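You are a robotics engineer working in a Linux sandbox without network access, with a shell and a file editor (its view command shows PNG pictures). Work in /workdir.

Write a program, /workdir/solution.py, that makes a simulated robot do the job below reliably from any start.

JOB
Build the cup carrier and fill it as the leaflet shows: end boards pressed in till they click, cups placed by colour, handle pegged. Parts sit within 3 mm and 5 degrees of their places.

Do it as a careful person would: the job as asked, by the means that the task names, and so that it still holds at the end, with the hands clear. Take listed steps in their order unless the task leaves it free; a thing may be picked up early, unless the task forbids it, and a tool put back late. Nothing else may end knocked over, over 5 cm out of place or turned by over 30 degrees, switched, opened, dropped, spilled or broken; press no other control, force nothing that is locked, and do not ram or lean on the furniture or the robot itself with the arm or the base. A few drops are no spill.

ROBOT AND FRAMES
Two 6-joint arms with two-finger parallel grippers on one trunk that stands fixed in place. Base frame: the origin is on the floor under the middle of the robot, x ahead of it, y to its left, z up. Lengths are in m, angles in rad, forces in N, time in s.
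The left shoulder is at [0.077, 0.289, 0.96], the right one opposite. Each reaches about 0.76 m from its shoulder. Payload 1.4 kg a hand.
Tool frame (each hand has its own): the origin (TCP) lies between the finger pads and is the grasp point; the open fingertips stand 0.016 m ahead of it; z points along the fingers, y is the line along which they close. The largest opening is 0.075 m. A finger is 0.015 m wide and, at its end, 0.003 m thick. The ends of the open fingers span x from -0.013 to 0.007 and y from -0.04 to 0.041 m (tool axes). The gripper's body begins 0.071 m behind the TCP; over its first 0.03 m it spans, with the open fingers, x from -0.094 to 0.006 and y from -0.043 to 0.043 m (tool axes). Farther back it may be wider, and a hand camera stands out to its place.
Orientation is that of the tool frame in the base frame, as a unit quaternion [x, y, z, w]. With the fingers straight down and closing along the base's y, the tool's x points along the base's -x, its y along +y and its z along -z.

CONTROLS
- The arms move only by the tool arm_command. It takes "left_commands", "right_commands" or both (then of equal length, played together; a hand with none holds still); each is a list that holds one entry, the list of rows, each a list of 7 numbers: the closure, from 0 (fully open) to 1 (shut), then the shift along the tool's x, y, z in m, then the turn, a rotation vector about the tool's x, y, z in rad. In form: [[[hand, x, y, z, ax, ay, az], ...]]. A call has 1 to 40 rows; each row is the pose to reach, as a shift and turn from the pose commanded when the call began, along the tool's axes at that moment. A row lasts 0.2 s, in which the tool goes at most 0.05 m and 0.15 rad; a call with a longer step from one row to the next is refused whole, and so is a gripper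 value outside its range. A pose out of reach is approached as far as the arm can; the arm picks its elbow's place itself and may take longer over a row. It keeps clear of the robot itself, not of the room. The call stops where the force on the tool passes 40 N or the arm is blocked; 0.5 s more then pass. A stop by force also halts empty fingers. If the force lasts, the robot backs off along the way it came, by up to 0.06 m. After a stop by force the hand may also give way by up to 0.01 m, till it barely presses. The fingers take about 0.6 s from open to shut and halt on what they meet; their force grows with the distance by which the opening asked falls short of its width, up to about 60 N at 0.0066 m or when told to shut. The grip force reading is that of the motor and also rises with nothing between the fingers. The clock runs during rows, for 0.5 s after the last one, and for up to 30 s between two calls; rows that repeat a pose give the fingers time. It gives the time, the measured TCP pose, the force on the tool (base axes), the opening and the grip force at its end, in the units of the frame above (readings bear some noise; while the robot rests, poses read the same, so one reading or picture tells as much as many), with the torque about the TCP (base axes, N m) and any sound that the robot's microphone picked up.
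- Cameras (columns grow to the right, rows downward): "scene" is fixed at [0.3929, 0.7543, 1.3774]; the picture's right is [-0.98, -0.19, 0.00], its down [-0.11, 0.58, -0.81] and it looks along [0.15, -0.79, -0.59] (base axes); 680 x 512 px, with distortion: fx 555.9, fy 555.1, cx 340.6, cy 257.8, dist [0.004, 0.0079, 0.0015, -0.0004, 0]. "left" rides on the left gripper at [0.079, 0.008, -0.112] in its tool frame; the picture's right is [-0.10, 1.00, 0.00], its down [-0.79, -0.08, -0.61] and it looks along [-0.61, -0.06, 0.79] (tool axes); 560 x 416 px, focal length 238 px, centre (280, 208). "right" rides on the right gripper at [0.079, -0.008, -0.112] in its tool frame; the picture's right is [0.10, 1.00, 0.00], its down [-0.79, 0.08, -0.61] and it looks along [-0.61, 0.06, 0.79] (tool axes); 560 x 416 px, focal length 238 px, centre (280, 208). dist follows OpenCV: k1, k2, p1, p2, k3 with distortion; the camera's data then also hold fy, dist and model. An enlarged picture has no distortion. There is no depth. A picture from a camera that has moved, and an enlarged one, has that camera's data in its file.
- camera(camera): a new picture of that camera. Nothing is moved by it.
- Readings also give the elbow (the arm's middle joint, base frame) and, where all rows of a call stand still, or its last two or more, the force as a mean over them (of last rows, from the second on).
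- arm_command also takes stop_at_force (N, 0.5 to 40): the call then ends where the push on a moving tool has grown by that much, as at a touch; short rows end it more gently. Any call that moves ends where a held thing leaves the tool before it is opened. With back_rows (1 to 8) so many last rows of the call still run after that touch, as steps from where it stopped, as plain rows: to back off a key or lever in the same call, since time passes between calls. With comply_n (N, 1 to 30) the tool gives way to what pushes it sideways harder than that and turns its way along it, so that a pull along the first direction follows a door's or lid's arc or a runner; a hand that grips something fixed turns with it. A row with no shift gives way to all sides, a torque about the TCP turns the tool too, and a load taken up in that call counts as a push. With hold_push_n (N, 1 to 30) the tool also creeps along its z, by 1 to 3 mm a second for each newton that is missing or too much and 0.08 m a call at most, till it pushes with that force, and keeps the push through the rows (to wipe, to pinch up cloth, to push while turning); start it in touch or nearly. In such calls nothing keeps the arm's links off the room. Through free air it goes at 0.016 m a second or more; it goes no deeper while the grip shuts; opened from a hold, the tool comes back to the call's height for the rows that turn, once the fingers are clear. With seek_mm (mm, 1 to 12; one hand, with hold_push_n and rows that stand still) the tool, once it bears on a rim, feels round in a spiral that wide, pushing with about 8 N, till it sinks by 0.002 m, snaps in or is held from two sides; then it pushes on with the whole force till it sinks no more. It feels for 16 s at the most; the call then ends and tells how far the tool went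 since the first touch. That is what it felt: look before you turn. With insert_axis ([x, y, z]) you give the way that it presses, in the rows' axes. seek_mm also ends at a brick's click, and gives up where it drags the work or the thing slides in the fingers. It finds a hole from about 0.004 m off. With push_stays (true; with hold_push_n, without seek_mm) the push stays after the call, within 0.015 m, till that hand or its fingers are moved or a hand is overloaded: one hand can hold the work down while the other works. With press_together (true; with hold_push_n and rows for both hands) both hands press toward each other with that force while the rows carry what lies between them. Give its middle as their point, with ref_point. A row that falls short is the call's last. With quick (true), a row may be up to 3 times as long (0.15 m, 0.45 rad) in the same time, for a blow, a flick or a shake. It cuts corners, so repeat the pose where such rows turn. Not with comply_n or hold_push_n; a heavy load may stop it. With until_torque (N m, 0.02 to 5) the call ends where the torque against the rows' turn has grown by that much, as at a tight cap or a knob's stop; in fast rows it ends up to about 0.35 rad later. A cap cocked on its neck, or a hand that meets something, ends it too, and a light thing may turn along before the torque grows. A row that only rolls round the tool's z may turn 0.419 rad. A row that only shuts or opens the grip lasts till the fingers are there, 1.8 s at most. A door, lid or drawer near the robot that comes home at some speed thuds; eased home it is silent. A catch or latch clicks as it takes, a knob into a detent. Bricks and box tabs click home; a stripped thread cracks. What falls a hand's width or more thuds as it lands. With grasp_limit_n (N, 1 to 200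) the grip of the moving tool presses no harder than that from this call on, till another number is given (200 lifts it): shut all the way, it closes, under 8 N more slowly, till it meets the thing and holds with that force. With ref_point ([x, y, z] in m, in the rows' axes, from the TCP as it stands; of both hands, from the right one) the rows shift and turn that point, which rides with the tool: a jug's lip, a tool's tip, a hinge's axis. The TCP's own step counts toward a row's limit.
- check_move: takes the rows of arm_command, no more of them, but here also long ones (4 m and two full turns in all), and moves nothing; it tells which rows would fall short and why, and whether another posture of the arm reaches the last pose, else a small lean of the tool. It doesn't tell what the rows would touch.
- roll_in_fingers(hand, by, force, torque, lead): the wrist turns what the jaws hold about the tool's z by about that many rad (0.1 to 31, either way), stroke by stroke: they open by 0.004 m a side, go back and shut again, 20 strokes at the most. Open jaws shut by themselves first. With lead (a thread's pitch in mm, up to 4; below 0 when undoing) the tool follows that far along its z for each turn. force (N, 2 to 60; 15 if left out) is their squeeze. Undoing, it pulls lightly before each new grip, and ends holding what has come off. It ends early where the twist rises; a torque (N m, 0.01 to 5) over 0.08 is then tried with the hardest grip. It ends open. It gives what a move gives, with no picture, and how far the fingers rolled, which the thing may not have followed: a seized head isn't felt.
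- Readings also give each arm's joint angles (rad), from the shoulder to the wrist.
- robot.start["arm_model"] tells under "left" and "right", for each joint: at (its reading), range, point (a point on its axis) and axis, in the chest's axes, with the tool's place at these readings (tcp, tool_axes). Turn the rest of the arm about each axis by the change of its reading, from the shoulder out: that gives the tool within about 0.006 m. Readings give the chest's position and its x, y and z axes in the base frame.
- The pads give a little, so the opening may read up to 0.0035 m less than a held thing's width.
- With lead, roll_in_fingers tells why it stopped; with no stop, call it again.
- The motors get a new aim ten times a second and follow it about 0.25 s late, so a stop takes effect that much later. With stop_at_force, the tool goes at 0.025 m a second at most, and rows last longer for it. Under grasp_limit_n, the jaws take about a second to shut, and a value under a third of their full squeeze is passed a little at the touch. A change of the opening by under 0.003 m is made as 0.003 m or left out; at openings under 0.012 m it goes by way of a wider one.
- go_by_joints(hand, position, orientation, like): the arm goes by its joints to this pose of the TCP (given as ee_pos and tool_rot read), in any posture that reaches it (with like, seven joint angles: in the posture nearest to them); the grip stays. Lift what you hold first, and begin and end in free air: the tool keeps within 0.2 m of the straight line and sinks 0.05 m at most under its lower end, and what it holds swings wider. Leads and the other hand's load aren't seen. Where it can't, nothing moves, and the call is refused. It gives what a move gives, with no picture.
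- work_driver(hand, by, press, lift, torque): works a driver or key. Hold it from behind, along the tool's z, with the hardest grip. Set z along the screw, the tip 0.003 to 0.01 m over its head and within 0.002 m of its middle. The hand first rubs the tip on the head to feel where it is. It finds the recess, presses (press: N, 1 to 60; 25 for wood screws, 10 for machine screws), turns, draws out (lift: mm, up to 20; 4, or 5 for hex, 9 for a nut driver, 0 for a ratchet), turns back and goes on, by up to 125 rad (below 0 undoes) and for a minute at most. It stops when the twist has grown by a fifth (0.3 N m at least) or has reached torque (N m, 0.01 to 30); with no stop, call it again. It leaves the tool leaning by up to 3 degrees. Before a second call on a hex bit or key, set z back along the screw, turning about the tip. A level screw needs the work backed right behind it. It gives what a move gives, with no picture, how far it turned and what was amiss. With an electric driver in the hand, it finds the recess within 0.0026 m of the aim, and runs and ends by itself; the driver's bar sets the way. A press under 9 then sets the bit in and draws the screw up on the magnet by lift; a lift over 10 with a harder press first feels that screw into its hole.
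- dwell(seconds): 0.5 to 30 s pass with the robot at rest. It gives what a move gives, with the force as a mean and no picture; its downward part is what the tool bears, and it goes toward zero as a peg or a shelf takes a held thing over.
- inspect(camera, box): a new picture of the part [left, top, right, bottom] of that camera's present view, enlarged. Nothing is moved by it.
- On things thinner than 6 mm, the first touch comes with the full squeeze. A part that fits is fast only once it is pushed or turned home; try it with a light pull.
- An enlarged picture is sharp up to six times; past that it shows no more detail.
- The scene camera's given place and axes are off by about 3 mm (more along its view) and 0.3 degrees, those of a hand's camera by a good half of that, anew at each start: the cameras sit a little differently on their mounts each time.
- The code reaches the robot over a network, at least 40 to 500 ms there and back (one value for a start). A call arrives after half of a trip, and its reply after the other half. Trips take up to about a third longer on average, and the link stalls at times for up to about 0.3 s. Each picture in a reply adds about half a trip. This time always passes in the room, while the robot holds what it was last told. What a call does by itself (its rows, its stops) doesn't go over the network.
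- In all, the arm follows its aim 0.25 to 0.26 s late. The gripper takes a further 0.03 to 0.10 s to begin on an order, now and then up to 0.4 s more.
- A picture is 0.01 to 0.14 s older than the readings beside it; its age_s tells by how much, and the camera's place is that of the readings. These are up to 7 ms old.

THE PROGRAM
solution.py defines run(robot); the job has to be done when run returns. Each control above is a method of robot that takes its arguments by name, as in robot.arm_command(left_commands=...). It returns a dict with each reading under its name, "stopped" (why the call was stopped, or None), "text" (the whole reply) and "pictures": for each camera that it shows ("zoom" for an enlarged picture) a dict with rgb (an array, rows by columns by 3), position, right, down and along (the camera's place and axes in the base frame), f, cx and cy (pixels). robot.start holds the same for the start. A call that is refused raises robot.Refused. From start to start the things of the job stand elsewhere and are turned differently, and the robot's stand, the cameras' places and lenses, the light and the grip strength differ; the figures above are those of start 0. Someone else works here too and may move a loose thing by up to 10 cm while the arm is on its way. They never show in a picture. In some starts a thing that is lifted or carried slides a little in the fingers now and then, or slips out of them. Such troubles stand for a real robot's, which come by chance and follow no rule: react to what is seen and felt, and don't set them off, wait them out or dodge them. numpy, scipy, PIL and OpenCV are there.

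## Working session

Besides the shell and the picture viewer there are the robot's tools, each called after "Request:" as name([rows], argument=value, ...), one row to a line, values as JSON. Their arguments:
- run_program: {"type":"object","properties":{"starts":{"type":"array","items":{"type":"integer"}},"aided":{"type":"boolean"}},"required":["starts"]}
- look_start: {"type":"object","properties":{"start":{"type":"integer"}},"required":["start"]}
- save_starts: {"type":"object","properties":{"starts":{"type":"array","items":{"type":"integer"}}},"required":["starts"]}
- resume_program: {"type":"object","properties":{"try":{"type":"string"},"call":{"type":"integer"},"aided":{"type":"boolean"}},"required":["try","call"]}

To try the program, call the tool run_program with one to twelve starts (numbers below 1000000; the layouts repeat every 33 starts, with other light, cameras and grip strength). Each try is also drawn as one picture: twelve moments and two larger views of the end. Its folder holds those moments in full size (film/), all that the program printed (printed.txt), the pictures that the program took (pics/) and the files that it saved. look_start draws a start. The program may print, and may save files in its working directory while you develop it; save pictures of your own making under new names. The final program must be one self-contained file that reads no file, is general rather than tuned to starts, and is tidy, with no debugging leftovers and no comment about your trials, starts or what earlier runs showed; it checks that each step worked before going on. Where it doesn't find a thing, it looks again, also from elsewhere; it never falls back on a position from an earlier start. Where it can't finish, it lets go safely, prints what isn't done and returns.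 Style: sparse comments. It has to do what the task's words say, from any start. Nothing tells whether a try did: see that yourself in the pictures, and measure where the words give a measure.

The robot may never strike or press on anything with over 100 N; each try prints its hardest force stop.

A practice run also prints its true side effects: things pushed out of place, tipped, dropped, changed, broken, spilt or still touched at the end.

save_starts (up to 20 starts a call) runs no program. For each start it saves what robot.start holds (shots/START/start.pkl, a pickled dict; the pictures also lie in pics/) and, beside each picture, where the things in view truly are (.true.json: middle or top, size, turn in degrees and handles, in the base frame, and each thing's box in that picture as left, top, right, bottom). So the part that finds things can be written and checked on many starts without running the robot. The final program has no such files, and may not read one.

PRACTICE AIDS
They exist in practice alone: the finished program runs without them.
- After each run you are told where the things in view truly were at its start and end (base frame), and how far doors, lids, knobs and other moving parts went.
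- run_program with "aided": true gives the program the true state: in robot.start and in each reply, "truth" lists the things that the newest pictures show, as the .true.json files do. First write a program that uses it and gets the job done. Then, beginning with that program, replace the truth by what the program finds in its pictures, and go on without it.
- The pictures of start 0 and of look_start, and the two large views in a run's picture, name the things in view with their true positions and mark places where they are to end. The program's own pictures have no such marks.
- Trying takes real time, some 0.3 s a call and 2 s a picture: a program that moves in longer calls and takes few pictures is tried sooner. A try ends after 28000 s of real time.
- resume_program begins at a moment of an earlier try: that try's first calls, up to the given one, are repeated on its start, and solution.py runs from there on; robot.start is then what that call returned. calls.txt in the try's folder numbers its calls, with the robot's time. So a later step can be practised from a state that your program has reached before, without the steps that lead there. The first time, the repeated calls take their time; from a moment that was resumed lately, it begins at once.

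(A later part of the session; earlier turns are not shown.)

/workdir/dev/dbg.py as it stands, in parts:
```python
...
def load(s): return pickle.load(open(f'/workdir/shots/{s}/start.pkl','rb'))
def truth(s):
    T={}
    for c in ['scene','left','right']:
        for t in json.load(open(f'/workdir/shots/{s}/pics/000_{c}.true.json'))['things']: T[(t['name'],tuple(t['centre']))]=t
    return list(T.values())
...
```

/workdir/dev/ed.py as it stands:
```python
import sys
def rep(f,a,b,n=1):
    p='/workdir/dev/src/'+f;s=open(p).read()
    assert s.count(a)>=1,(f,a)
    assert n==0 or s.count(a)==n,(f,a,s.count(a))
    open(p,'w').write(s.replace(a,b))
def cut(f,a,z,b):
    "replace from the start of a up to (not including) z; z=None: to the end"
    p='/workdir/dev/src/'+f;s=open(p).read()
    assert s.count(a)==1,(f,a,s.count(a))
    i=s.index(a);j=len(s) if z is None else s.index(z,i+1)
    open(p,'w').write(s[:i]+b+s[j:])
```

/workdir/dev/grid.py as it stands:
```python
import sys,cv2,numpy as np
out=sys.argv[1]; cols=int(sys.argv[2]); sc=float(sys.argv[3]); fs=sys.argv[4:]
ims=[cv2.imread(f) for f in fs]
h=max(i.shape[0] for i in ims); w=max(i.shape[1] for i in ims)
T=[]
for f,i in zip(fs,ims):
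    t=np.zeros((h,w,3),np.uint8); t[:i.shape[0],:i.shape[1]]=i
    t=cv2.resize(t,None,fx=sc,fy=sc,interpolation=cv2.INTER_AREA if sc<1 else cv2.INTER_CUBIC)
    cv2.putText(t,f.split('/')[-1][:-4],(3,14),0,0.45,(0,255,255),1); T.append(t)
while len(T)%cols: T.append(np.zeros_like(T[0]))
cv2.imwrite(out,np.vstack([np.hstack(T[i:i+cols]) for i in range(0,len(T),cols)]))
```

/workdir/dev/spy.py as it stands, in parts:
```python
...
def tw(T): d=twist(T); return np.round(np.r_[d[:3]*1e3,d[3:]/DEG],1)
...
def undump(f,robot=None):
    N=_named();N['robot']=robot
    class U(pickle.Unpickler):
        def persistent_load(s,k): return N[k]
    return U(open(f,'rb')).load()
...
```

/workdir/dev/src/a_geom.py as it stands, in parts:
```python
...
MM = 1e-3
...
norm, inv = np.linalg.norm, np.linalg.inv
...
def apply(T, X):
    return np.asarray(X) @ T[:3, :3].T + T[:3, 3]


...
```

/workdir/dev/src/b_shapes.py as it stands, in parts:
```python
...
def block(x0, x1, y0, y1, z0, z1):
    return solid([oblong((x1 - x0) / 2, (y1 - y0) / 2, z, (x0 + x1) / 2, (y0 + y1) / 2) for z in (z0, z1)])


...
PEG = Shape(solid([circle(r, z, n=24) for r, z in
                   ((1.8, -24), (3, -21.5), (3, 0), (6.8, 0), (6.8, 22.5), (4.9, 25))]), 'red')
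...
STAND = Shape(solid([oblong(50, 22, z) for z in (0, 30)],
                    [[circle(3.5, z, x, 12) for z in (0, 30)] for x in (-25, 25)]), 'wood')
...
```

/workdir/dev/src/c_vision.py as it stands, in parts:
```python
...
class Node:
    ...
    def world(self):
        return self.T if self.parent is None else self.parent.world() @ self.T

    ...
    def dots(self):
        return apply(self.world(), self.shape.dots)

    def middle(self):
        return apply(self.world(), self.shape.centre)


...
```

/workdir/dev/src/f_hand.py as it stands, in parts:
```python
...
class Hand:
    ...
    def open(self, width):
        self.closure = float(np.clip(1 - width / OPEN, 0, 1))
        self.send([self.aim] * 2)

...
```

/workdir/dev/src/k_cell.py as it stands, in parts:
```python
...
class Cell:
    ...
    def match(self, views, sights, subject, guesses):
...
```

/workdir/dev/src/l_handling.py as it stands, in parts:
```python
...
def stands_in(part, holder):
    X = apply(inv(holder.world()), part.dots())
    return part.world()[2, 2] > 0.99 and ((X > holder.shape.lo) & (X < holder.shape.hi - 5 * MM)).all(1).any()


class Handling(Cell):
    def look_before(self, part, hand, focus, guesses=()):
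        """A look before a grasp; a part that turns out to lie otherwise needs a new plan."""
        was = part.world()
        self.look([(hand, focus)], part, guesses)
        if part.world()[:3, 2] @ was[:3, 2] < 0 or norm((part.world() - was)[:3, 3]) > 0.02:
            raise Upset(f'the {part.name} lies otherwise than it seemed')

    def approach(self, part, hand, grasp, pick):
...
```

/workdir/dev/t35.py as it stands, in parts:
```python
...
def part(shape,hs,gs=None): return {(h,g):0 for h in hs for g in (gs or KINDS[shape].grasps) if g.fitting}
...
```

```bash
cd /workdir/runs; n=$(grep -n "UPSET the handle bar is not" 047_start169/log.txt | head -1 | cut -d: -f1); tail -n +$((n-6)) 047_start169/log.txt | grep -v "travel\|checkpoint" | cut -c1-200 | head -14; echo ...; n=$(grep -n "UPSET the peg was missed" 047_start169/log.txt | head -1 | cut -d: -f1); tail -n +$((n-8)) 047_start169/log.txt | grep -v "travel\|checkpoint" | cut -c1-200 | head -50
```

```text
32 29s peg 0.71 [ 0.4915 -0.4435  0.7605]
32 29s peg 0.66 [ 0.4444 -0.5195  0.7368]
32 29s rake 21.3 (array([ 696.4, -358. ,  738. ,   -0. ,   -0. ,   89.6]), array([ 663. , -344.9,  738. ,   -0. ,   -0. ,   47.6]), 'right', array([-0.1798,  1.3545,  0.7659,  0.344 ,  1.9278,  1.6229
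35 67s look [1.9] [0.03] 0 [ 0.4  0.7  0.5 -0.  -0.   0. ] [0.04, 0.05, 0.05, 0.05] 0.03 [0.03]
35 67s UPSET the handle bar is not where it was
36 67s again handle bar 1 0.73 [ 0.7501 -0.3259  0.738 ]
38 76s MOVED peg [ 491.5 -443.5  730.    -0.    -0.    -0.3] [ 420.5 -496.3  730.    -0.    -0.     0.1]
38 76s again handle bar 2 0.76 [ 0.7486 -0.3237  0.738 ]
38 76s rake 38.1 (array([ 748.6, -323.7,  738. ,   -0. ,   -0. ,   95.3]), array([ 735.9, -326.6,  738. ,   -0. ,   -0. ,  -69.7]), 'right', array([0.1685, 1.3521, 0.8697, 0.0661, 1.99  , 1.5542]))
41 87s look [2.2] [0.79] 1 [-0.8 -0.3 -0.5  0.2  0.1  0.1] [1.18, 1.18, 1.18] 0.79 [0.79]
46 98s again handle bar 1 0.8 [ 0.7439 -0.3224  0.738 ]
46 98s rake 36.2 (array([ 743.9, -322.4,  738. ,   -0. ,    0. ,   97.8]), array([ 731.3, -325.9,  738. ,   -0. ,   -0. ,  -67.2]), 'right', array([0.165 , 1.4212, 0.753 , 0.1104, 1.9944, 1.5529]))
49 103s look [2.4] [0.82] 0 [ 0.3  0.1  0.2  0.1  0.1 -0. ] [1.23, 1.23, 1.22] 0.82 [0.82]
54 113s again handle bar 1 0.75 [ 0.7399 -0.3244  0.738 ]
...
751 1446s SITS handle bar 0.0012362979800041591
751 1446s PLAN peg right True 3.0 [ -4.4   0.   29.6   0.  160.    0. ] 0.024498295944833014 0.008964453216634105 [ 0.4886  0.3507  1.7266  0.831   1.2781 -0.9279]
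754 1460s look [1.9] [0.68] 3 [-0.1  2.5  2.1 -0.   0.2  0. ] [0.81, 0.89, 0.88, 0.89] 0.39 [0.39]
756 1461s look [4.0] [0.61] 1 [ 0.1  0.2 -0.9 -0.2  0.2  0. ] [0.79, 0.75, 0.75, 0.77] 0.34 [0.34]
759 1466s at [-0.7  0.9 -0.9 -0.1  0.1  0.1]
760 1468s shut 0.0 [ 0.9  1.1  0.4 -0.2 -0.1 -0. ]
763 1473s UPSET the peg was missed
763 1473s PLAN peg right True 2.9 [ -4.4   0.   29.6   0.  160.    0. ] 0.02660327778418365 0.008964453216633904 [ 0.4838  0.3491  1.7303  0.8205  1.2725 -0.9323]
766 1479s look [2.0] [0.69] 1 [-1.   0.9  1.6 -0.  -0.1  0. ] [0.9, 0.88, 0.88, 0.89] 0.38 [0.38]
768 1481s look [4.0] [0.61] 1 [ 1.2 -0.2 -0.3 -0.1  0.2  0. ] [0.78, 0.78, 0.77, 0.78] 0.33 [0.33]
769 1484s at [-2.4  0.3 -2.2 -0.2 -0.1  0.1]
770 1486s shut 0.0 [-0.7  0.4 -0.5 -0.2 -0.2  0.2]
773 1491s UPSET the peg was missed
776 1498s again peg 1 0.51 [ 0.4831 -0.4391  0.7605]
778 1502s again peg 2 0.45 [ 0.4856 -0.441   0.7605]
780 1507s again peg 3 0.43 [ 0.4853 -0.4417  0.7605]
780 1507s fallen [1.  0.1 0.1 0.  0.  0.  0.  0.  0.  0. ]
780 1507s combed 0.44 [ 490.  -444.   764.1   -8.1   -2.7  118.9]
782 1516s again peg 4 0.43 [ 0.4853 -0.4417  0.7605]
784 1523s again peg 5 0.43 [ 0.4853 -0.4417  0.7605]
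784 1523s fallen [0.5 0.2 0.2 0.2 0.2 0.2 0.2 0.2 0.1 0.1]
784 1523s combed 0.43 [ 433.7 -512.5  745.9  -44.1  -21.8   39.9]
787 1535s again peg 6 0.54 [ 0.4547 -0.5334  0.7368]
787 1535s PLAN peg right True 9.2 [   9.5    0.    25.5   -0.  -122.    -0. ] 0.007413475468794626 0.00713434137332851 [0.0707 0.5751 1.9554 0.6503 0.5422 1.4674]
790 1547s look [2.4] [0.7] 6 [ 1.3  3.1  3.5 -0.   0.4 -0.1] [0.64, 1.06, 1.06, 1.07] 0.75 [0.75]
792 1548s look [4.0] [0.65] 1 [ 0.  -0.   1.3 -0.1  0.   0.1] [1.04, 1.04, 1.02, 1.03] 0.79 [0.79]
792 1548s UPSET the peg is not where it was
793 1548s again peg 1 0.57 [ 0.4905 -0.4431  0.7605]
795 1554s again peg 2 0.62 [ 0.4923 -0.4434  0.7605]
797 1560s again peg 3 0.63 [ 0.4897 -0.4433  0.7605]
797 1560s fallen [5.5 4.9 4.  2.9 2.1 1.6 1.1 0.6 0.3 0.3]
797 1560s combed 0.69 [ 497.3 -444.2  757.     8.3   -5.9 -128.4]
799 1569s again peg 4 0.63 [ 0.4897 -0.4433  0.7605]
802 1577s again peg 5 0.67 [ 0.4922 -0.4439  0.7605]
802 1577s fallen [4.6 2.3 0.4 0.3 0.3 0.3 0.3 0.2 0.2 0.2]
802 1577s combed 0.71 [ 497.7 -444.9  758.4   -3.5  -15.2   -0.6]
802 1577s PLAN peg right True 4.6 [ -0.5   0.   30.5   0.  180.    0. ] 0.010479381553027814 0.008393171893212438 [ 0.6154  0.5667  1.4227  1.1289  1.553  -0.8344]
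805 1591s look [2.1] [0.78] 5 [-0.6  1.1  4.6  0.1  0.3 -0. ] [1.13, 1.12, 1.13] 0.69 [0.69]
807 1593s look [4.0] [0.78] 4 [-0.9 -0.2 -0.9 -0.1  0.   0. ] [1.13, 1.13, 1.13] 0.7 [0.7]
810 1597s at [-0.6  0.5 -1.4  0.   0.1 -0.3]
811 1600s shut 0.0125 [ 0.7  0.7  0.3 -0.   0.  -0.3]
815 1612s watch 2.1 188 [ 0.1842 -0.2427 -0.21  ]
818 1620s reconsidered [ 4.7 -0.4  2.   0.1  3.5 -0. ] [-2.2 -0.4 -0.3  0.3 12.6  0. ] 0.62 0.74
818 1620s look [3.7, 4.0] [0.79, 0.87] 12 [ 1.9  0.1 -0.1  0.  -0.2 -0.2] [ 2.  -0.1  0.1  0.2  0.1 -0.1] [1.06, 1.08, 1.07] 0.75 [0.7, 0.88]
818 1620s      seen [-7.8 -2.7 73.9  0.2 12.3  0.1] [ 0.5  0.2 -0.7] [-2.1 -0.4 -0.3  0.2 12.7  0. ]
818 1620s UPSET the peg slid in the fingers
818 1620s PLAN peg right True 5.0 [ -2.5   0.   29.7   0.  167.3   0. ] None 0.007233937838890852 [ 0.5477  0.4129  1.6356  0.914   1.3925 -0.8871]
820 1627s watch 1.5 2295 [ 0.1845 -0.2442 -0.2119]
822 1627s look [3.0, 4.0] [0.78, 0.87] 14 [ 0.5  0.  -0.4  0.1 -0.2 -0.1] [ 0.3 -0.  -0.2  0.1  0.  -0. ] [1.2, 1.2, 1.2] 0.75 [0.67, 0.88]
822 1627s      seen [-0.7 -0.4 71.8  0.1 -0.1 -0.1] [1.6 0.6 1.1] [ 0.1 -0.5 -0.2  0.2 -0.1 -0. ]
```

```bash
cd /workdir/dev; R=../runs/047_start169; python grid.py v/a.png 3 0.8 $R/look0754.jpg $R/look0756.jpg $R/look0768.jpg $R/look0792.jpg $R/look0805.jpg $R/look0807.jpg; cat > t136.py <<'E'
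from dbg import *
def recs(r):
    f=open(r+'/truth.pkl','rb')
    while True:
        try: yield pickle.load(f)
        except EOFError: return
r,lo,hi,name=sys.argv[1],int(sys.argv[2]),int(sys.argv[3]),sys.argv[4]
for d in recs(r):
    if lo<=d['n']<=hi:
        tr={(t['name'],tuple(t['centre'])):t for v in d['truth'] for t in v}
        print(d['n'],[(t['centre'],t.get('tilt')) for t in tr.values() if name in t['name']],'est',[(e[0],tw(e[1])[:3]) for e in d['est'] if name in e[0]])
E
python t136.py $R 750 808 peg | cut -c1-330; grep -n "peg" $R/log.txt | head -12 | cut -c1-160
```

```text
751 [([0.44, -0.509, 0.737], 90), ([0.487, -0.434, 0.761], 0)] est [('peg block', array([ 463.9, -440.9,  730. ])), ('peg', array([ 416.7, -497.8,  760. ])), ('peg', array([ 444.2, -517.4,  736.8]))]
754 [([0.44, -0.509, 0.737], 90), ([0.487, -0.434, 0.761], 0)] est [('peg block', array([ 463.1, -441.2,  730. ])), ('peg', array([ 416.2, -499.4,  760. ])), ('peg', array([ 442.8, -518.1,  736.8]))]
756 [([0.44, -0.509, 0.737], 90), ([0.487, -0.434, 0.761], 0)] est [('peg block', array([ 464. , -440.8,  730. ])), ('peg', array([ 415.4, -500.4,  760. ])), ('peg', array([ 443.1, -518. ,  736.8]))]
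766 [([0.44, -0.509, 0.737], 90), ([0.487, -0.434, 0.761], 0)] est [('peg block', array([ 463. , -441.1,  730. ])), ('peg', array([ 414.6, -500.3,  760. ])), ('peg', array([ 442.4, -517.9,  736.8]))]
768 [([0.44, -0.509, 0.737], 90), ([0.487, -0.434, 0.761], 0)] est [('peg block', array([ 464.1, -441. ,  730. ])), ('peg', array([ 414.3, -500.8,  760. ])), ('peg', array([ 443.2, -518.2,  736.8]))]
790 [([0.44, -0.509, 0.737], 90), ([0.487, -0.434, 0.761], 0)] est [('peg block', array([ 463.2, -441.5,  730. ])), ('peg', array([ 453.1, -535.2,  736.8])), ('peg', array([ 442.3, -518.9,  736.8]))]
792 [([0.44, -0.509, 0.737], 90), ([0.487, -0.434, 0.761], 0)] est [('peg block', array([ 462.4, -441. ,  730. ])), ('peg', array([ 454.2, -536.3,  736.8])), ('peg', array([ 441.3, -517.5,  736.8]))]
805 [([0.44, -0.509, 0.737], 90), ([0.487, -0.434, 0.761], 0)] est [('peg block', array([ 462.1, -442. ,  730. ])), ('peg', array([ 496.4, -445.1,  756.8])), ('peg', array([ 441.7, -519. ,  736.8]))]
807 [([0.44, -0.509, 0.737], 90), ([0.487, -0.434, 0.761], 0)] est [('peg block', array([ 463.2, -442. ,  730. ])), ('peg', array([ 494.4, -444.5,  759.9])), ('peg', array([ 441.7, -519. ,  736.8]))]
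13:32 29s peg block 0.8 [ 0.4646 -0.439   0.745 ]
14:32 29s peg 0.71 [ 0.4915 -0.4435  0.7605]
15:32 29s peg 0.66 [ 0.4444 -0.5195  0.7368]
24:38 76s MOVED peg [ 491.5 -443.5  730.    -0.    -0.    -0.3] [ 420.5 -496.3  730.    -0.    -0.     0.1]
579:751 1446s PLAN peg right True 3.0 [ -4.4   0.   29.6   0.  160.    0. ] 0.024498295944833014 0.008964453216634105 [ 0.4886  0.3507  1.7266  0.831   1.2781 -
585:763 1473s UPSET the peg was missed
587:763 1473s PLAN peg right True 2.9 [ -4.4   0.   29.6   0.  160.    0. ] 0.02660327778418365 0.008964453216633904 [ 0.4838  0.3491  1.7303  0.8205  1.2725 -0
593:773 1491s UPSET the peg was missed
597:776 1498s again peg 1 0.51 [ 0.4831 -0.4391  0.7605]
599:778 1502s again peg 2 0.45 [ 0.4856 -0.441   0.7605]
601:780 1507s again peg 3 0.43 [ 0.4853 -0.4417  0.7605]
605:782 1516s again peg 4 0.43 [ 0.4853 -0.4417  0.7605]
```

View /workdir/dev/v/a.png

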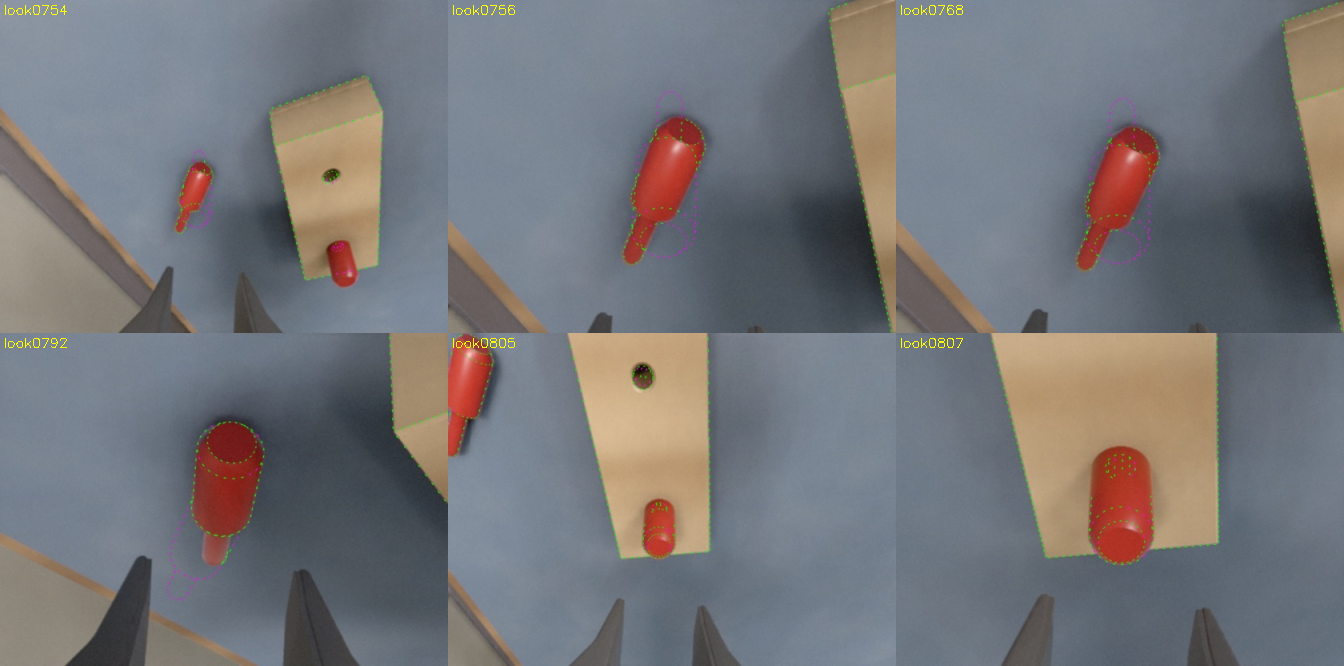

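```bash
cd /workdir/dev; sed -n 1,190p src/e_find.py | cut -c1-200; sed -n 1,95p src/h_stock.py | cut -c1-200
```

```text
# ---------------------------------------------------------------- finding things on the table

CELL = 2 * MM
WOODEN_RIM = 0.012
EDGE_WORTH = 5 * MM
LOOSE, STRAY = spread(3, 0, 0, 2), spread(3, 3, 2, 2)


class Area:
    """A level rectangle, from its low and its high corner in axes that are turned by `yaw`."""

    def __init__(self, ends, yaw=0.0):
        self.ends, self.yaw, self.axes = np.array(ends), yaw, turn(z=yaw)[:2, :2]

    def depth(self, X):
        """How far inside each point is."""
        X = X[..., :2] @ self.axes
        return np.minimum(X - self.ends[0], self.ends[1] - X).min(-1)

    def near(self, spot, far):
        return Area(np.clip(spot[:2] @ self.axes + [[-far], [far]], *self.ends), self.yaw)

    def lattice(self, margin=0.0):
        X = np.array(list(itertools.product(*self.ends.T))) @ self.axes.T
        lines = (np.arange(lo - margin, hi + margin, CELL) for lo, hi in zip(X.min(0), X.max(0)))
        return np.stack(np.meshgrid(*lines, indexing='ij'), -1)


ANYWHERE, MIDDLE = Area([[0.1, -0.76], [1.0, 0.76]]), Area([[0.08, -0.35], [0.81, 0.35]])


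def overhead(views, hues, spots, z, known):
    """A map of the level z: 1 where the views show one of the hues, -1 where they show another, 0 where unseen."""
    total, weight = np.zeros((2,) + spots.shape[:2], np.float32)
    for view in views:
        T = inv(view.eye.world())
        P = (spots @ T[:3, :2].T + (T[:3, 2] * z + T[:3, 3])).astype(np.float32)
        uv = view.pixels(P).astype(np.float32)
        free = 1 - view.cover(known).astype(np.float32)
        score = (2 * np.max([hue_score(view.tone(0.7), hue) for hue in hues], 0) - 1) * free
        w = (P[..., 2] > 0.05) * (0.4 / norm(P, axis=-1)) ** 3
        total += w * cv2.remap(score.astype(np.float32), uv, None, cv2.INTER_LINEAR)
        weight += w * cv2.remap(free, uv, None, cv2.INTER_LINEAR)
    return total / (weight + 0.02)


def find_table(views):
    """The rectangle that fits the cloth most tightly at its near edge and at its sides."""
    spots = ANYWHERE.lattice()
    cloth = ndimage.binary_opening(overhead(views, ['cloth'], spots, TABLE, []) > 0.3, np.ones((7, 7)))
    labels, count = ndimage.label(cloth)
    if not count:
        raise Failed('the table is not in sight')
    sizes = np.bincount(labels.ravel())[1:]
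    X = spots[np.isin(labels, 1 + np.flatnonzero(sizes > 0.3 * sizes.max()))]
    areas = [Area(np.percentile(X @ turn(z=yaw)[:2, :2], [0.2, 99.8], axis=0), yaw)
             for yaw in np.arange(-8, 8.1, 0.25) * DEG]
    return min(areas, key=lambda a: np.ptp(a.ends[:, 1]) + X.mean(0) @ a.axes[:, 0] - a.ends[0, 0])


def footprint(root, nodes):
    quads = np.vstack([apply(inv(root.world()) @ n.world(), n.shape.quads) for n in nodes])[..., 1::-1] / CELL
    half = int(norm(quads, axis=-1).max()) + 7
    inner = np.zeros((2 * half + 1,) * 2, np.uint8)
    for quad in np.round((quads + half) * 16).astype(np.int32):
        cv2.fillConvexPoly(inner, quad, 1, shift=4)
    inner = ndimage.binary_fill_holes(inner)
    away = ndimage.distance_transform_edt(~inner)
    ring = (away > 1) & (away < 5.5)
    return (inner / inner.sum() - 0.7 * ring / ring.sum()).astype(np.float32), half


def likely_places(views, root, nodes, known, area, level, period):
    """Poses on the table at which the nodes' footprint stands out, best first."""
    template, half = footprint(root, nodes)
    spots = area.lattice(half * CELL)
    hues = {n.shape.hue for n in nodes}
    seen = overhead(views, hues, spots, TABLE + level,
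                    [n for n in known if n.shape.hue in hues or corners(n)[:, 2].max() > TABLE + level])
    best, yaws = np.full((2,) + seen.shape, -1, np.float32)
    for yaw in np.arange(0, period + 1e-6, min(2.5 / half, 0.26)):
        M = cv2.getRotationMatrix2D((half, half), yaw / DEG, 1)
        score = cv2.filter2D(seen, -1, cv2.warpAffine(template, M, template.shape))
        yaws[score > best] = yaw
        best = np.maximum(best, score)
    best[area.depth(spots) < (WOODEN_RIM if 'wood' in hues else -WOODEN_RIM)] = -1
    while best.max() > 0.35:
        k = np.unravel_index(best.argmax(), best.shape)
        yield flat(*spots[k], yaws[k])
        best[norm(spots - spots[k], axis=-1) < 0.014] = -1


def evidence(views, nodes, hiders, fit):
    """From 0 to 1: how well edges and hues bear the nodes out; blur takes some of the hue from a small thing."""
    areas, hues = np.transpose([v.shows(n, hiders) for v in views for n in nodes])
    share, count = fit.support(nodes)
    gain = 1.2 + 7 / math.sqrt(areas.max() + 50)
    if nodes[0].shape is PEG and count:
        share *= ramp(np.concatenate([o.spill() for o in fit.lines if o.node in nodes]).mean(), 0.55, 0.15)
    return share * min(1, gain * hues.sum() / (areas.sum() + 1e-6)) * count / (count + 2)


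def weigh(views, root, nodes, known, play):
    """Fits nodes that ride on `root` to the views that show them best, and tells the evidence for them."""
    hiders = known + nodes
    chosen = sorted(views, key=lambda v: -v.shows(nodes[len(nodes) // 2], hiders)[0])[:4]
    eyes = {v.eye: v.eye.T for v in chosen if len(chosen) > 1}
    fit = Fit(chosen, nodes, hiders, {root: play, **dict.fromkeys(eyes, spread(1.5, 1.5, 0.4, 0.4))})
    worth = evidence(chosen, nodes, hiders, fit)
    settle(eyes)
    taken = any(n.shape is k.shape and norm(n.middle() - k.middle()) < 0.9 * min(n.shape.hi - n.shape.lo)
                for n in nodes for k in known)
    return 0.0 if taken else worth


def search(views, root, nodes, known, area, level, period, play=spread(8, 0, 0, 5), count=5, seen=False):
    """Puts `root` where the views show its nodes best, and tells the evidence for that.

    What has been `seen` before may still be where it was, and has not been turned right round."""
    best, was = (0.0, root.T), root.T
    places = itertools.chain([was] * seen, likely_places(views, root, nodes, known, area, level, period))
    for k, place in enumerate(places):
        if k >= (count if best[0] > 0.6 else 4 * count):
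            break
        for yaw in (0, math.pi)[:1 + (period > math.pi)]:
            root.T = place @ turn(z=yaw)
            if not seen or root.T[:, 0] @ was[:, 0] > 0:
                best = max(best, (weigh(views, root, nodes, known, play), root.T), key=first)
    root.T = best[1]
    return best[0]


class Relief:
    """The height of the things at each spot of the table."""

    def __init__(self, things):
        X, self.tops = np.vstack([n.dots() for n in things]), np.full((300, 400), TABLE)
        np.maximum.at(self.tops, self.cells(X), X[:, 2])

    def cells(self, X):
        cells = ((X[..., :2] - ANYWHERE.ends[0]) / 0.004).astype(int).clip(0, np.subtract(self.tops.shape, 1))
        return cells[..., 0], cells[..., 1]

    def under(self, X):
        """How much air there is under each point."""
        return X[..., 2] - self.tops[self.cells(X)]


class Traces:
    """The patches of a hue and the edges in a view that the known things don't account for."""

    def __init__(self, view, hue, known, table):
        self.view, self.from_world = view, inv(view.eye.world())
        P = apply(self.from_world, np.vstack([n.dots() for n in known]))
        P = P[view.inside(view.pixels(P)) & (P[:, 2] > 0.02)]
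        depth, fresh = np.ones((2, *view.rgb.shape[:2]), np.float32)
        np.minimum.at(depth, tuple(np.round(view.pixels(P)).astype(int).T[::-1]), P[:, 2])
        depth = cv2.erode(depth, np.ones((5, 5))) * (1 - view.cover([]))
        for line in (Outline(view, n, known, 2) for n in known):
            fresh[tuple(np.round(line.locate()).astype(int).T[::-1])] = 0
        down, right = np.gradient(view.tone(0.7), axis=(0, 1))
        edges = ((right + 1j * down) ** 2).mean(2)
        strength, own = abs(edges) ** 0.5, hue_score(view.tone(0.7), hue)
        plain = table.depth(view.on_level(np.indices(view.size).T, TABLE)) > 0.006
        plain = plain * (1 - view.cover([n for n in known if n.shape is LEAFLET]))
        edges *= (ramp(strength - ndimage.gaussian_filter(strength, 2.5), 0.002, 0.025) / (abs(edges) + 1e-9)
                  * cv2.erode(fresh, np.ones((4, 4))) * own.clip(0.3) * plain)
        area = own * (1 + plain * (1 - view.cover([n for n in known if n.shape.hue == hue]))) - 1
        self.depth, self.maps = depth, np.dstack([area, edges.real, edges.imag])

    def blur(self, sigma):
        maps = cv2.GaussianBlur(self.maps.astype(np.float32), (0, 0), sigma) * np.float32([1, sigma + 1, sigma + 1])
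        self.blurred = np.dstack([maps, self.depth])

    def score(self, poses, marks):
        """How much of the traces a part would account for at each pose; marks are (point, two normals, way)."""
        T = (self.from_world @ poses).astype(np.float32)
        P, n1, n2, way = (np.einsum('pij,kj->pki', T[:, :3, :3], m, optimize=True) for m in marks)
        P += T[:, None, :3, 3]
        uv, z = self.view.pixels(P), np.maximum(P[..., 2], 0.1)
        area, cos, sin, depth = np.moveaxis(sample(self.blurred, uv), -1, 0)
        front = np.maximum(-np.minimum((n1 * P).sum(-1), (n2 * P).sum(-1)), 0)
        u, v = np.moveaxis(way[..., :2] - way[..., 2:] * P[..., :2] / z[..., None], -1, 0)
        along = (cos * (v * v - u * u) - 2 * sin * u * v) / (np.hypot(u, v) + 1e-9)
        worth = np.where(marks[3].any(1), (front > 0) * along, area * front / z) / z
        return (worth * (self.view.inside(uv) & (z < depth + 0.01))).sum(1)


def marks_on(shape, random, count=120):
    """Sample points on the faces and on the sharp edges of a shape, weighted by what they stand for."""
# ---------------------------------------------------------------- what is on the table

SEEN = 0.45
IN_RACK = np.array([2 * MM, 0.5 * MM, 0, 1.5 * DEG, 0, 0.4 * DEG])

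# The ways in which a thing may rest: its pose over its foot, the level that shows best (mm), its period in yaw.
RESTS = {BASE: [(shift(), 14, 180)], STAND: [(shift(), 29, 180)],
         BAR: [(shift(z=8 * MM), 12, 180), (shift(z=7 * MM) @ turn(x=math.pi / 2), 11, 180)],
         PEG: [(shift(z=6.8 * MM) @ turn(y=math.pi / 2), 7, 360), (shift(z=30 * MM), 48, 0)],
         CROSS: [(shift(), 30, 180)], **{shape: [(shift(), 66, 0)] for shape in CUPS.values()}}


def loose(name, shape, T=None):
    return Node(name, shape, RESTS.get(shape, [[None]])[0][0], Node('foot', T=T, play=LOOSE))


def set_free(node):
    node.parent, node.T = Node('foot', T=node.world(), play=LOOSE), np.eye(4)


def seated(T, parent, play):
    node = Node('seat', T=T, parent=parent, play=play)
    node.seat = T
    return node


def shows_holes(views, foot, known):
    """Whether the upper face of a bar on this foot has the pegs' holes (1), has none (-1) or is too far off (0)."""
    verdict = 0
    for view, end in itertools.product(views, (-1, 1)):
        X = apply(foot, np.linspace([end * 0.085, 0, 0.015], [end * 0.13, 0, 0.015], 46))
        if view.sees(X, known).all():
            uv = view.project(X)
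            light = sample(view.tone(0.7), uv).mean(-1)
            dip = np.minimum(np.maximum.accumulate(light), np.maximum.accumulate(light[::-1])[::-1]) - light
            if dip[10:35].max() > 0.2:
                return 1
            verdict = min(verdict, -int(norm(uv[0] - uv[-1]) > 35))
    return verdict


def hunt(views, node, known, area):
    """Looks for a loose thing; tells the evidence for the place that it gives it."""
    found = []
    for node.T, level, period in RESTS[node.shape]:
        rank = worth = search(views, node.parent, [node], known, area, level * MM, period * DEG, spread(8, 0, 0, 8))
        if node.shape is BAR:
            holes = 0.1 * shows_holes(views, node.parent.T, known)
            rank += -holes - 0.06 if found else holes
        found.append((rank, worth, node.T, node.parent.T))
    _, worth, node.T, node.parent.T = max(found, key=first)
    return worth


def find_leaflet(views, leaflet, known, area):
    best = 0, None
    spots = area.lattice()
    white = overhead(views, ['white'], spots, TABLE + 5 * MM, known)
    cloth = np.maximum(overhead(views, ['cloth'], spots, TABLE, known), 0)
    for yaw in np.arange(-40, 41, 1.5):
        strip = np.zeros((231, 231), np.float32)
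        strip[116:126, 10:221] = 1 / 2110
        strip = cv2.warpAffine(strip, cv2.getRotationMatrix2D((115, 115), yaw, 1), strip.shape)
        score = cv2.filter2D(white, -1, strip) + cv2.filter2D(cloth, -1, strip[::-1, ::-1].copy())
        k = np.unravel_index(score.argmax(), score.shape)
        best = max(best, (score[k], flat(*spots[k], yaw * DEG)), key=first)
    if best[0] > 0:
        leaflet.parent.T = best[1]
        Fit(views, [leaflet], known, {leaflet.parent: spread(10, 0, 0, 3)})
    return best[0]


class Stock:
    """The things of the job, as the survey's pictures show them."""

    def __init__(self, views, base):
        self.table, self.base = find_table(views), base
        self.rack = loose('rack', RACK)
        names = ['long slat'] * 3 + ['cross slat'] * 2 + ['end board'] * 2
        self.plates = [Node(name, shape, parent=seated(shift(0, (k - 3) * 36 * MM, 6 * MM), self.rack.parent, IN_RACK))
                       for k, (name, shape) in enumerate(zip(names, [LONG] * 3 + [CROSS] * 2 + [END] * 2))]
        self.cups = [loose(hue + ' cup', CUPS[hue]) for hue in ('green', 'blue', 'white') for _ in range(2)]
        self.bar, self.stand = loose('handle bar', BAR), loose('peg block', STAND)
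        self.leaflet, self.pegs = loose('leaflet', LEAFLET), [loose('peg', PEG) for _ in range(2)]
        self.things, self.all = [base], [base]
        self.enter(search(views, self.rack.parent, self.plates, self.things, self.table, 0.04, 2 * math.pi),
                   self.rack, *self.plates)
        self.enter(find_leaflet(views, self.leaflet, self.things, self.table), self.leaflet)
        for node in [*self.cups, self.bar, self.stand, *self.pegs]:
            self.enter(hunt(views, node, self.things, self.table), node)

    def enter(self, worth, *nodes):
        spy(nodes[0].name, round(worth, 2), nodes[0].middle())  #DBG
        self.all += nodes
        self.things += nodes if worth > SEEN else ()
```

```bash
cd /workdir/dev; sed -n 1,24p src/l_handling.py | cut -c1-160; sed -n 190,262p src/e_find.py | grep -n "weigh" ; grep -n "def middle" -A 3 src/*.py; cd ../runs; n=$(grep -n "UPSET the long slat does not" 047_start187/log.txt | head -1 | cut -d: -f1); sed -n "$((n-62)),$((n+22))p" 047_start187/log.txt | grep -v "travel\|checkpoint\| look " | cut -c1-150
```

```text
# ---------------------------------------------------------------- taking, fitting and putting down

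IN_HAND = np.array([3 * MM, 1 * MM, 3 * MM, 0.7 * DEG, 3 * DEG, 0.7 * DEG])
CUP_IN_HAND = np.array([2 * MM, 1 * MM, 2 * MM, 0.4 * DEG, 0.4 * DEG, 0.4 * DEG])
LOCKED = spread(0.3, 0.2, 0.2, 0.1)
LEANS = [turn(x=a * DEG) for a in (-5, 5)]
END_FOR_END = shift(x=0.025) @ turn(z=math.pi)
PART_WAY_IN = ([shift(z=z * MM) for z in (0, 7, 14, 20)]
               + [turn(0.22 * math.cos(a), 0.22 * math.sin(a)) @ shift(z=0.018) for a in np.arange(8) * math.pi / 4])


def relabel(part, T):
    """Gives a part another of the poses that it can't be told apart in."""
    spin, node = inv(part.world()) @ T, part if part.parent.seat is None else part.parent
    node.T = node.T @ spin
    if node.seat is not None:
        node.seat = node.seat @ spin


def stands_in(part, holder):
    X = apply(inv(holder.world()), part.dots())
    return part.world()[2, 2] > 0.99 and ((X > holder.shape.lo) & (X < holder.shape.hi - 5 * MM)).all(1).any()


1:    """Sample points on the faces and on the sharp edges of a shape, weighted by what they stand for."""
66:        best = max(best, (weigh(views, foot, [part], known, 2 * STRAY), foot.T), key=first)
src/c_vision.py:26:    def middle(self):
src/c_vision.py-27-        return apply(self.world(), self.shape.centre)
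src/c_vision.py-28-
src/c_vision.py-29-
40 73s again handle bar 1 0.71 [0.5995 0.0598 0.738 ]
42 78s again handle bar 2 0.78 [0.5999 0.0595 0.738 ]
42 78s PLAN long slat left True 3.2 [  0.8   0.   44.    0.  180.    0. ] 0.013729866917131149 0.020000549852395612 [ 0.7883  0.9315  1.2646  0.9149  
50 93s at [-1.1 -0.9 -1.4 -0.  -0.4 -0.1]
51 94s shut 0.005 [-0.7 -0.8 -0.7 -0.1 -0.2 -0. ]
53 97s along rack [0.68 0.36]
56 107s watch 2.0 1430 [ 0.0829  0.3258 -0.1545]
59 112s      seen [ 2.5  3.5 53.8 -0.1 -0.6  0.2] [ 0.9 -0.7  0.1] [ 0.3 -0.4  2.4  0.3 -0.1 -0.1]
62 115s      seen [ 2.1  1.8 16.  -1.3 -0.4  0.1] [ 0.1 -0.2  0.7] [ 0.7 -0.7  1.5  1.6 -0.2  0. ]
63 117s      again [-2.1  0.6  9.5 -0.2  0.2  0.4] [ 2.4 -2.1 -0.6]
64 118s      again [-2.8 -0.9 10.  -0.3  0.4  0.2] [-0.1 -0.6 -1.1]
65 120s      in [ 2.9  1.9  9.4  0.3 -0.8  0.1] [0.7 0.1 2.1]
66 123s      shaken [ 2.1  1.9  7.9  0.8 -0.3 -0.3] [ 0.3 -0.4  2.2]
69 124s      seen [ 3.  -0.4 14.   0.  -0.1 -0.3] [ 1.3 -1.9 -1.2] [ 0.7 -0.8  1.3  1.8 -0.3  0.1]
70 126s      again [ 0.9 -1.2 12.6  0.1 -0.1 -0.3] [ 0.8 -2.  -1.2]
71 127s      again [-0.9 -1.9 12.2  0.   0.2 -0.2] [ 0.1  0.  -1.2]
72 128s      in [ 2.   0.   9.7  0.4 -0.6 -0.2] [ 2.1 -1.7  3.2]
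73 131s      shaken [ 0.3  0.8  7.9  0.6 -0.2  0.3] [-0.1  0.   3.8]
76 132s      seen [-1.9 -0.5 11.  -0.1  0.3 -0.1] [ 1.1  0.7 -0.8] [ 0.5 -0.6  1.8  1.6  0.  -0.1]
77 134s      again [ 1.9  0.5 14.9  0.3 -0.4 -0.1] [ 2.6 -2.1 -0.6]
78 136s      again [-0.6  0.  15.1  0.2 -0.1 -0. ] [-0.8  1.5 -0.4]
79 137s      in [ 2.7  0.   9.2  0.4 -0.4 -0.2] [1.2 0.4 3.1]
80 140s      shaken [ 2.4  1.4  7.9  0.8 -0.4 -0.2] [-1.3  0.8  3.1]
83 141s      seen [-1.5 -0.1 11.4  0.1  0.5 -0.1] [ 0.5  0.4 -1.5] [ 0.5 -0.7  1.7  1.6  0.2  0. ]
84 143s      again [ 0.3  0.9 12.9  0.3  0.1 -0.1] [ 2.3 -2.7 -2.1]
85 144s      in [-0.2 -1.1  8.5  0.4 -0.1 -0.2] [-1.1  0.9  3.6]
86 147s      shaken [-1.3  0.9  8.   0.6 -0.1 -0.4] [ 0.2 -0.2  2.4]
89 148s      seen [ 2.1  1.9 15.3  0.3 -0.4 -0.2] [-2.6  2.3 -0.1] [ 0.7 -1.1  1.3  1.3  0.2 -0. ]
90 150s      again [-1.   0.2 12.5  0.1  0.  -0.1] [-1.2  1.2 -0.6]
91 152s      in [-0.4 -0.1  8.2  0.6 -0.1 -0.3] [ 0.8 -1.7  3.3]
92 155s      shaken [-1.8 -3.   6.7  0.2 -0.1 -0.3] [-0.6  0.1  1.6]
95 156s      seen [ 1.4  0.6 12.9 -0.1  0.2 -0. ] [-1.4  2.  -0.2] [ 0.7 -0.6  1.3  1.8  0.6  0. ]
96 158s      again [ 0.6  0.2 10.6 -0.1  0.1 -0. ] [ 3.4 -3.2 -0.6]
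97 159s      in [ 2.9  0.1  8.8  0.2 -0.5 -0.2] [ 0.4 -1.5  2.2]
98 162s      shaken [ 1.7  0.2  7.7  0.3 -0.3  0.1] [ 0.8 -1.6  4.6]
101 164s      seen [-1.2 -1.  12.2  0.2  0.2  0.2] [ 0.2 -1.1 -0.6] [ 0.5 -0.7  1.6  1.7  0.5  0.1]
102 165s      again [ 1.1 -0.4 16.   0.  -0.   0.1] [-0.3  0.1 -1.6]
103 166s      again [ 1.6  0.7 13.8  0.2 -0.3  0.1] [-1.1  0.4  0.4]
104 168s      in [-0.4 -0.6  8.9  0.1 -0.3  0. ] [ 1.5 -2.7  3.1]
105 171s      shaken [-5.5 -1.4  4.5 -0.2  0.9 -0. ] [ 0.7 -1.7  2.2]
108 172s      seen [-1.9 -0.6 12.3  0.1  1.3 -0.2] [ 2.3 -0.9 -1.9] [ 0.6 -0.7  1.2  1.6  1.6  0. ]
109 174s      again [ 0.1 -0.3 13.2  0.2  0.3 -0.1] [ 0.3 -1.1 -0.1]
110 175s      in [-2.4 -1.7  8.1  0.2  0.3 -0. ] [ 1.1 -2.4  2.2]
111 178s      shaken [-6.  -2.   4.2 -0.2  0.4  0.3] [0.  0.1 0.4]
112 180s UPSET the long slat does not go in
112 180s PLAN long slat left True 2.2 [  0.8   0.   44.    0.  180.    0. ] None 0.020000549852395588 [ 0.7892  0.9249  1.2801  0.9068  1.5638 -0.5074
115 186s watch 1.4 2295 [ 0.0858  0.3256 -0.1526]
117 186s      seen [-1.6  2.1 56.5  0.1  1.2  0.1] [ 0.5 -0.4  0.3] [ 0.5 -0.7  0.7  1.8  3.1  0. ]
120 189s      seen [ 0.2 -0.9 12.8 -0.1  0.   0. ] [-0.2  1.9 -0.5] [ 0.2 -0.7  1.4  1.5  3.1  0.1]
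121 191s      in [-0.1 -1.5  6.2 -0.2  0.1 -0. ] [-0.4  0.1  0.2]
122 194s      shaken [-0.6 -2.   0.1 -0.4  0.1 -0. ] [ 0.2  0.4 -0.5]
123 195s      down [ 0.1 -1.6  0.6 -0.3 -0.   0. ] [-1.   1.   1.3]
124 197s      pressed [-0.1 -1.6  0.4 -0.4  0.   0. ] [ 0.5 -0.5  2.6]
127 198s      seen [-0.3  0.4  0.7  1.5  0.2  0.2] [-1.3  0.1 -1.3] [ 0.5 -0.1  1.1 -0.2  3.4 -0.2]
132 203s      seen [-0.4  0.1  0.5 -0.2  0.1  0.1] [-1.2  1.  -0.6] [0. 0. 0. 0. 0. 0.]
132 203s SITS long slat 0.0007555292173371199
132 203s PLAN long slat left True 3.3 [  0.8   0.   44.    0.  180.    0. ] 0.013685785918135865 0.020008110715361082 [ 0.6785  1.0838  0.974   1.0573
```

```bash
cd /workdir/dev; cat > e47.py <<'E'
from ed import *
rep('e_find.py','''def weigh(views, root, nodes, known, play):
''','''def stands_in(part, holder):
    X = apply(inv(holder.world()), part.dots())
    return part.world()[2, 2] > 0.99 and ((X > holder.shape.lo) & (X < holder.shape.hi - 5 * MM)).all(1).any()


def credit(node, known):
    """A thing can't be inside another of its kind, and a loose peg hardly stands upright but in its block."""
    size = node.shape.hi - node.shape.lo
    for other in (n for n in known if n.shape is node.shape):
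        if norm((other.middle() - node.middle()) @ node.world()[:3, :3] / np.maximum(size / 2, 0.9 * min(size))) < 1:
            return 0.0
    upright = node.shape is PEG and node.parent.seat is None and node.world()[2, 2] > 0.99
    return 0.7 if upright and any(n.shape is STAND and not stands_in(node, n) for n in known) else 1.0


def weigh(views, root, nodes, known, play):
''')
cut('e_find.py','''    taken = any(n.shape is k.shape''','''

def search(''','''    return worth * min(credit(node, known) for node in nodes)
''')
cut('l_handling.py','''def stands_in(part, holder):''','''class Handling(Cell):''','')
E
python e47.py; sed -n 108,128p src/e_find.py; sed -n 18,24p src/l_handling.py; cat surv.py | cut -c1-200 | head -40; ls ../surveys | wc -l
```

```text
def credit(node, known):
    """A thing can't be inside another of its kind, and a loose peg hardly stands upright but in its block."""
    size = node.shape.hi - node.shape.lo
    for other in (n for n in known if n.shape is node.shape):
        if norm((other.middle() - node.middle()) @ node.world()[:3, :3] / np.maximum(size / 2, 0.9 * min(size))) < 1:
            return 0.0
    upright = node.shape is PEG and node.parent.seat is None and node.world()[2, 2] > 0.99
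    return 0.7 if upright and any(n.shape is STAND and not stands_in(node, n) for n in known) else 1.0


def weigh(views, root, nodes, known, play):
    """Fits nodes that ride on `root` to the views that show them best, and tells the evidence for them."""
    hiders = known + nodes
    chosen = sorted(views, key=lambda v: -v.shows(nodes[len(nodes) // 2], hiders)[0])[:4]
    eyes = {v.eye: v.eye.T for v in chosen if len(chosen) > 1}
    fit = Fit(chosen, nodes, hiders, {root: play, **dict.fromkeys(eyes, spread(1.5, 1.5, 0.4, 0.4))})
    worth = evidence(chosen, nodes, hiders, fit)
    settle(eyes)
    return worth * min(credit(node, known) for node in nodes)




class Handling(Cell):
    def look_before(self, part, hand, focus, guesses=()):
        """A look before a grasp; a part that turns out to lie otherwise needs a new plan."""
        was = part.world()
        self.look([(hand, focus)], part, guesses)
# replays the survey of a run from its pictures; caches the calibrated views in /workdir/surveys
from dbg import *
import os
def pic(f):
    p=json.load(open(f[:-4]+'.json'));p['rgb']=cv2.imread(f)[...,::-1].copy();return p
MOUNT={'left':untwist(np.array([.0787,.0075,-.1125,-.4957,-.5476,1.6009])),'right':untwist(np.array([.0793,-.0077,-.1127,-.5332,-.4833,1.4155]))}
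class Fake:
    is_robot=True
    def __init__(s,r):
        s.r=r;s.p={h:[f for f in sorted(glob.glob(f'{r}/pics/*_{h}.png'))][:8] for h in MOUNT}
        s.start={'pictures':{}}
        for h in MOUNT:
            p=pic(s.p[h].pop(0));s.start['pictures'][h]=p;s.start.update(s.reading(h,p))
    def reading(s,h,p):
        T=camera_pose(p)@inv(MOUNT[h]);q=backward(1 if h=='left' else -1,T)[0]
        return {h+'_joint angles':np.insert(q,2,0),h+'_ee_pos':T[:3,3],h+'_tool_rot':Rotation.from_matrix(T[:3,:3]).as_quat(),h+'_grip_width':.075,h+'_ft_force':[0,0,0]}
    def go_by_joints(s,hand,position,like,orientation):
        if abs(abs(position[1])-.48)<1e-3 or not s.p[hand]:
            return {hand+'_joint angles':like,hand+'_ee_pos':position,hand+'_tool_rot':orientation,hand+'_grip_width':.075,hand+'_ft_force':[0,0,0]}
        return s.reading(hand,pic(s.p[hand][0]))
    def camera(s,camera): return {'pictures':{camera:pic(s.p[camera].pop(0))}}
def views_of(n):
    f=f'/workdir/surveys/{n}.pkl'
    if not os.path.exists(f):
        R=Fake(sorted(glob.glob(f'/workdir/runs/*_start{n}'))[-1]);c=Cell(R);base=Node('base',BASE)
        views=survey(c.hands,base)
        for v in views: v.tones={}
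        os.makedirs('/workdir/surveys',exist_ok=True);dump((views,base.T),f)
    return undump(f)
if __name__=='__main__':
    for n in sys.argv[1:]:
        print('==',n);views,T=views_of(n);s=Stock(views,loose('base',BASE,T));print(s.table.ends.ravel(),s.table.yaw/DEG)
15
```

```bash
cd /workdir/dev; cat > t137.py <<'E'
from dbg import *
for r in sorted(glob.glob('../runs/04[0367]_*')):
    c=sorted(glob.glob(r+'/ck00*.pkl'))
    if not c: continue
    job,_=undump(c[0])
    for p in job.pegs:
        if p.world()[2,2]>.9:
            print(r[8:],(apply(inv(job.stand.world()),p.middle())*1e3).round(1),stands_in(p,job.stand),job.stand in job.things,[l.split()[3] for l in open(r+'/log.txt') if re.match(r'\d+ \d+s peg 0',l)])
print(STAND.lo,STAND.hi)
E
python t137.py
```

```text
Traceback (most recent call last):
  File "/workdir/dev/t137.py", line 8, in <module>
    print(r[8:],(apply(inv(job.stand.world()),p.middle())*1e3).round(1),stands_in(p,job.stand),job.stand in job.things,[l.split()[3] for l in open(r+'/log.txt') if re.match(r'\d+ \d+s peg 0',l)])
                           ^^^^^^^^^
AttributeError: 'Job' object has no attribute 'stand'
```

```bash
cd /workdir/dev; sed -i 's/    job,_=undump(c\[0\])/    job,_=undump(c[0]);job.stand=next(n for n in job.stock if n.shape is STAND)/' t137.py; python t137.py
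```

```text
040_start111 [-47.8  28.7  30.5] False True ['0.81', '0.71']
040_start115 [25.2  0.8 30.5] True True ['0.81', '0.7']
043_start123 [57.  -7.5 30.5] False True ['0.72', '0.68']
043_start126 [-25.1  -1.9  30.5] True True ['0.76', '0.71']
043_start128 [-25.7  -0.6  30.5] True True ['0.79', '0.61']
043_start131 [53.4 18.4 30.5] False True ['0.74', '0.71']
046_start148 [24.3  0.7 30.5] True True ['0.81', '0.7']
046_start156 [56.9 -7.2 30.5] False True ['0.72', '0.67']
047_start169 [27.2 -3.  30.5] True True ['0.71', '0.66']
047_start181 [24.9  0.6 30.5] True True ['0.81', '0.71']
047_start189 [56.  -6.7 30.5] False True ['0.73', '0.66']
[-0.05  -0.022  0.   ] [0.05  0.022 0.03 ]
```

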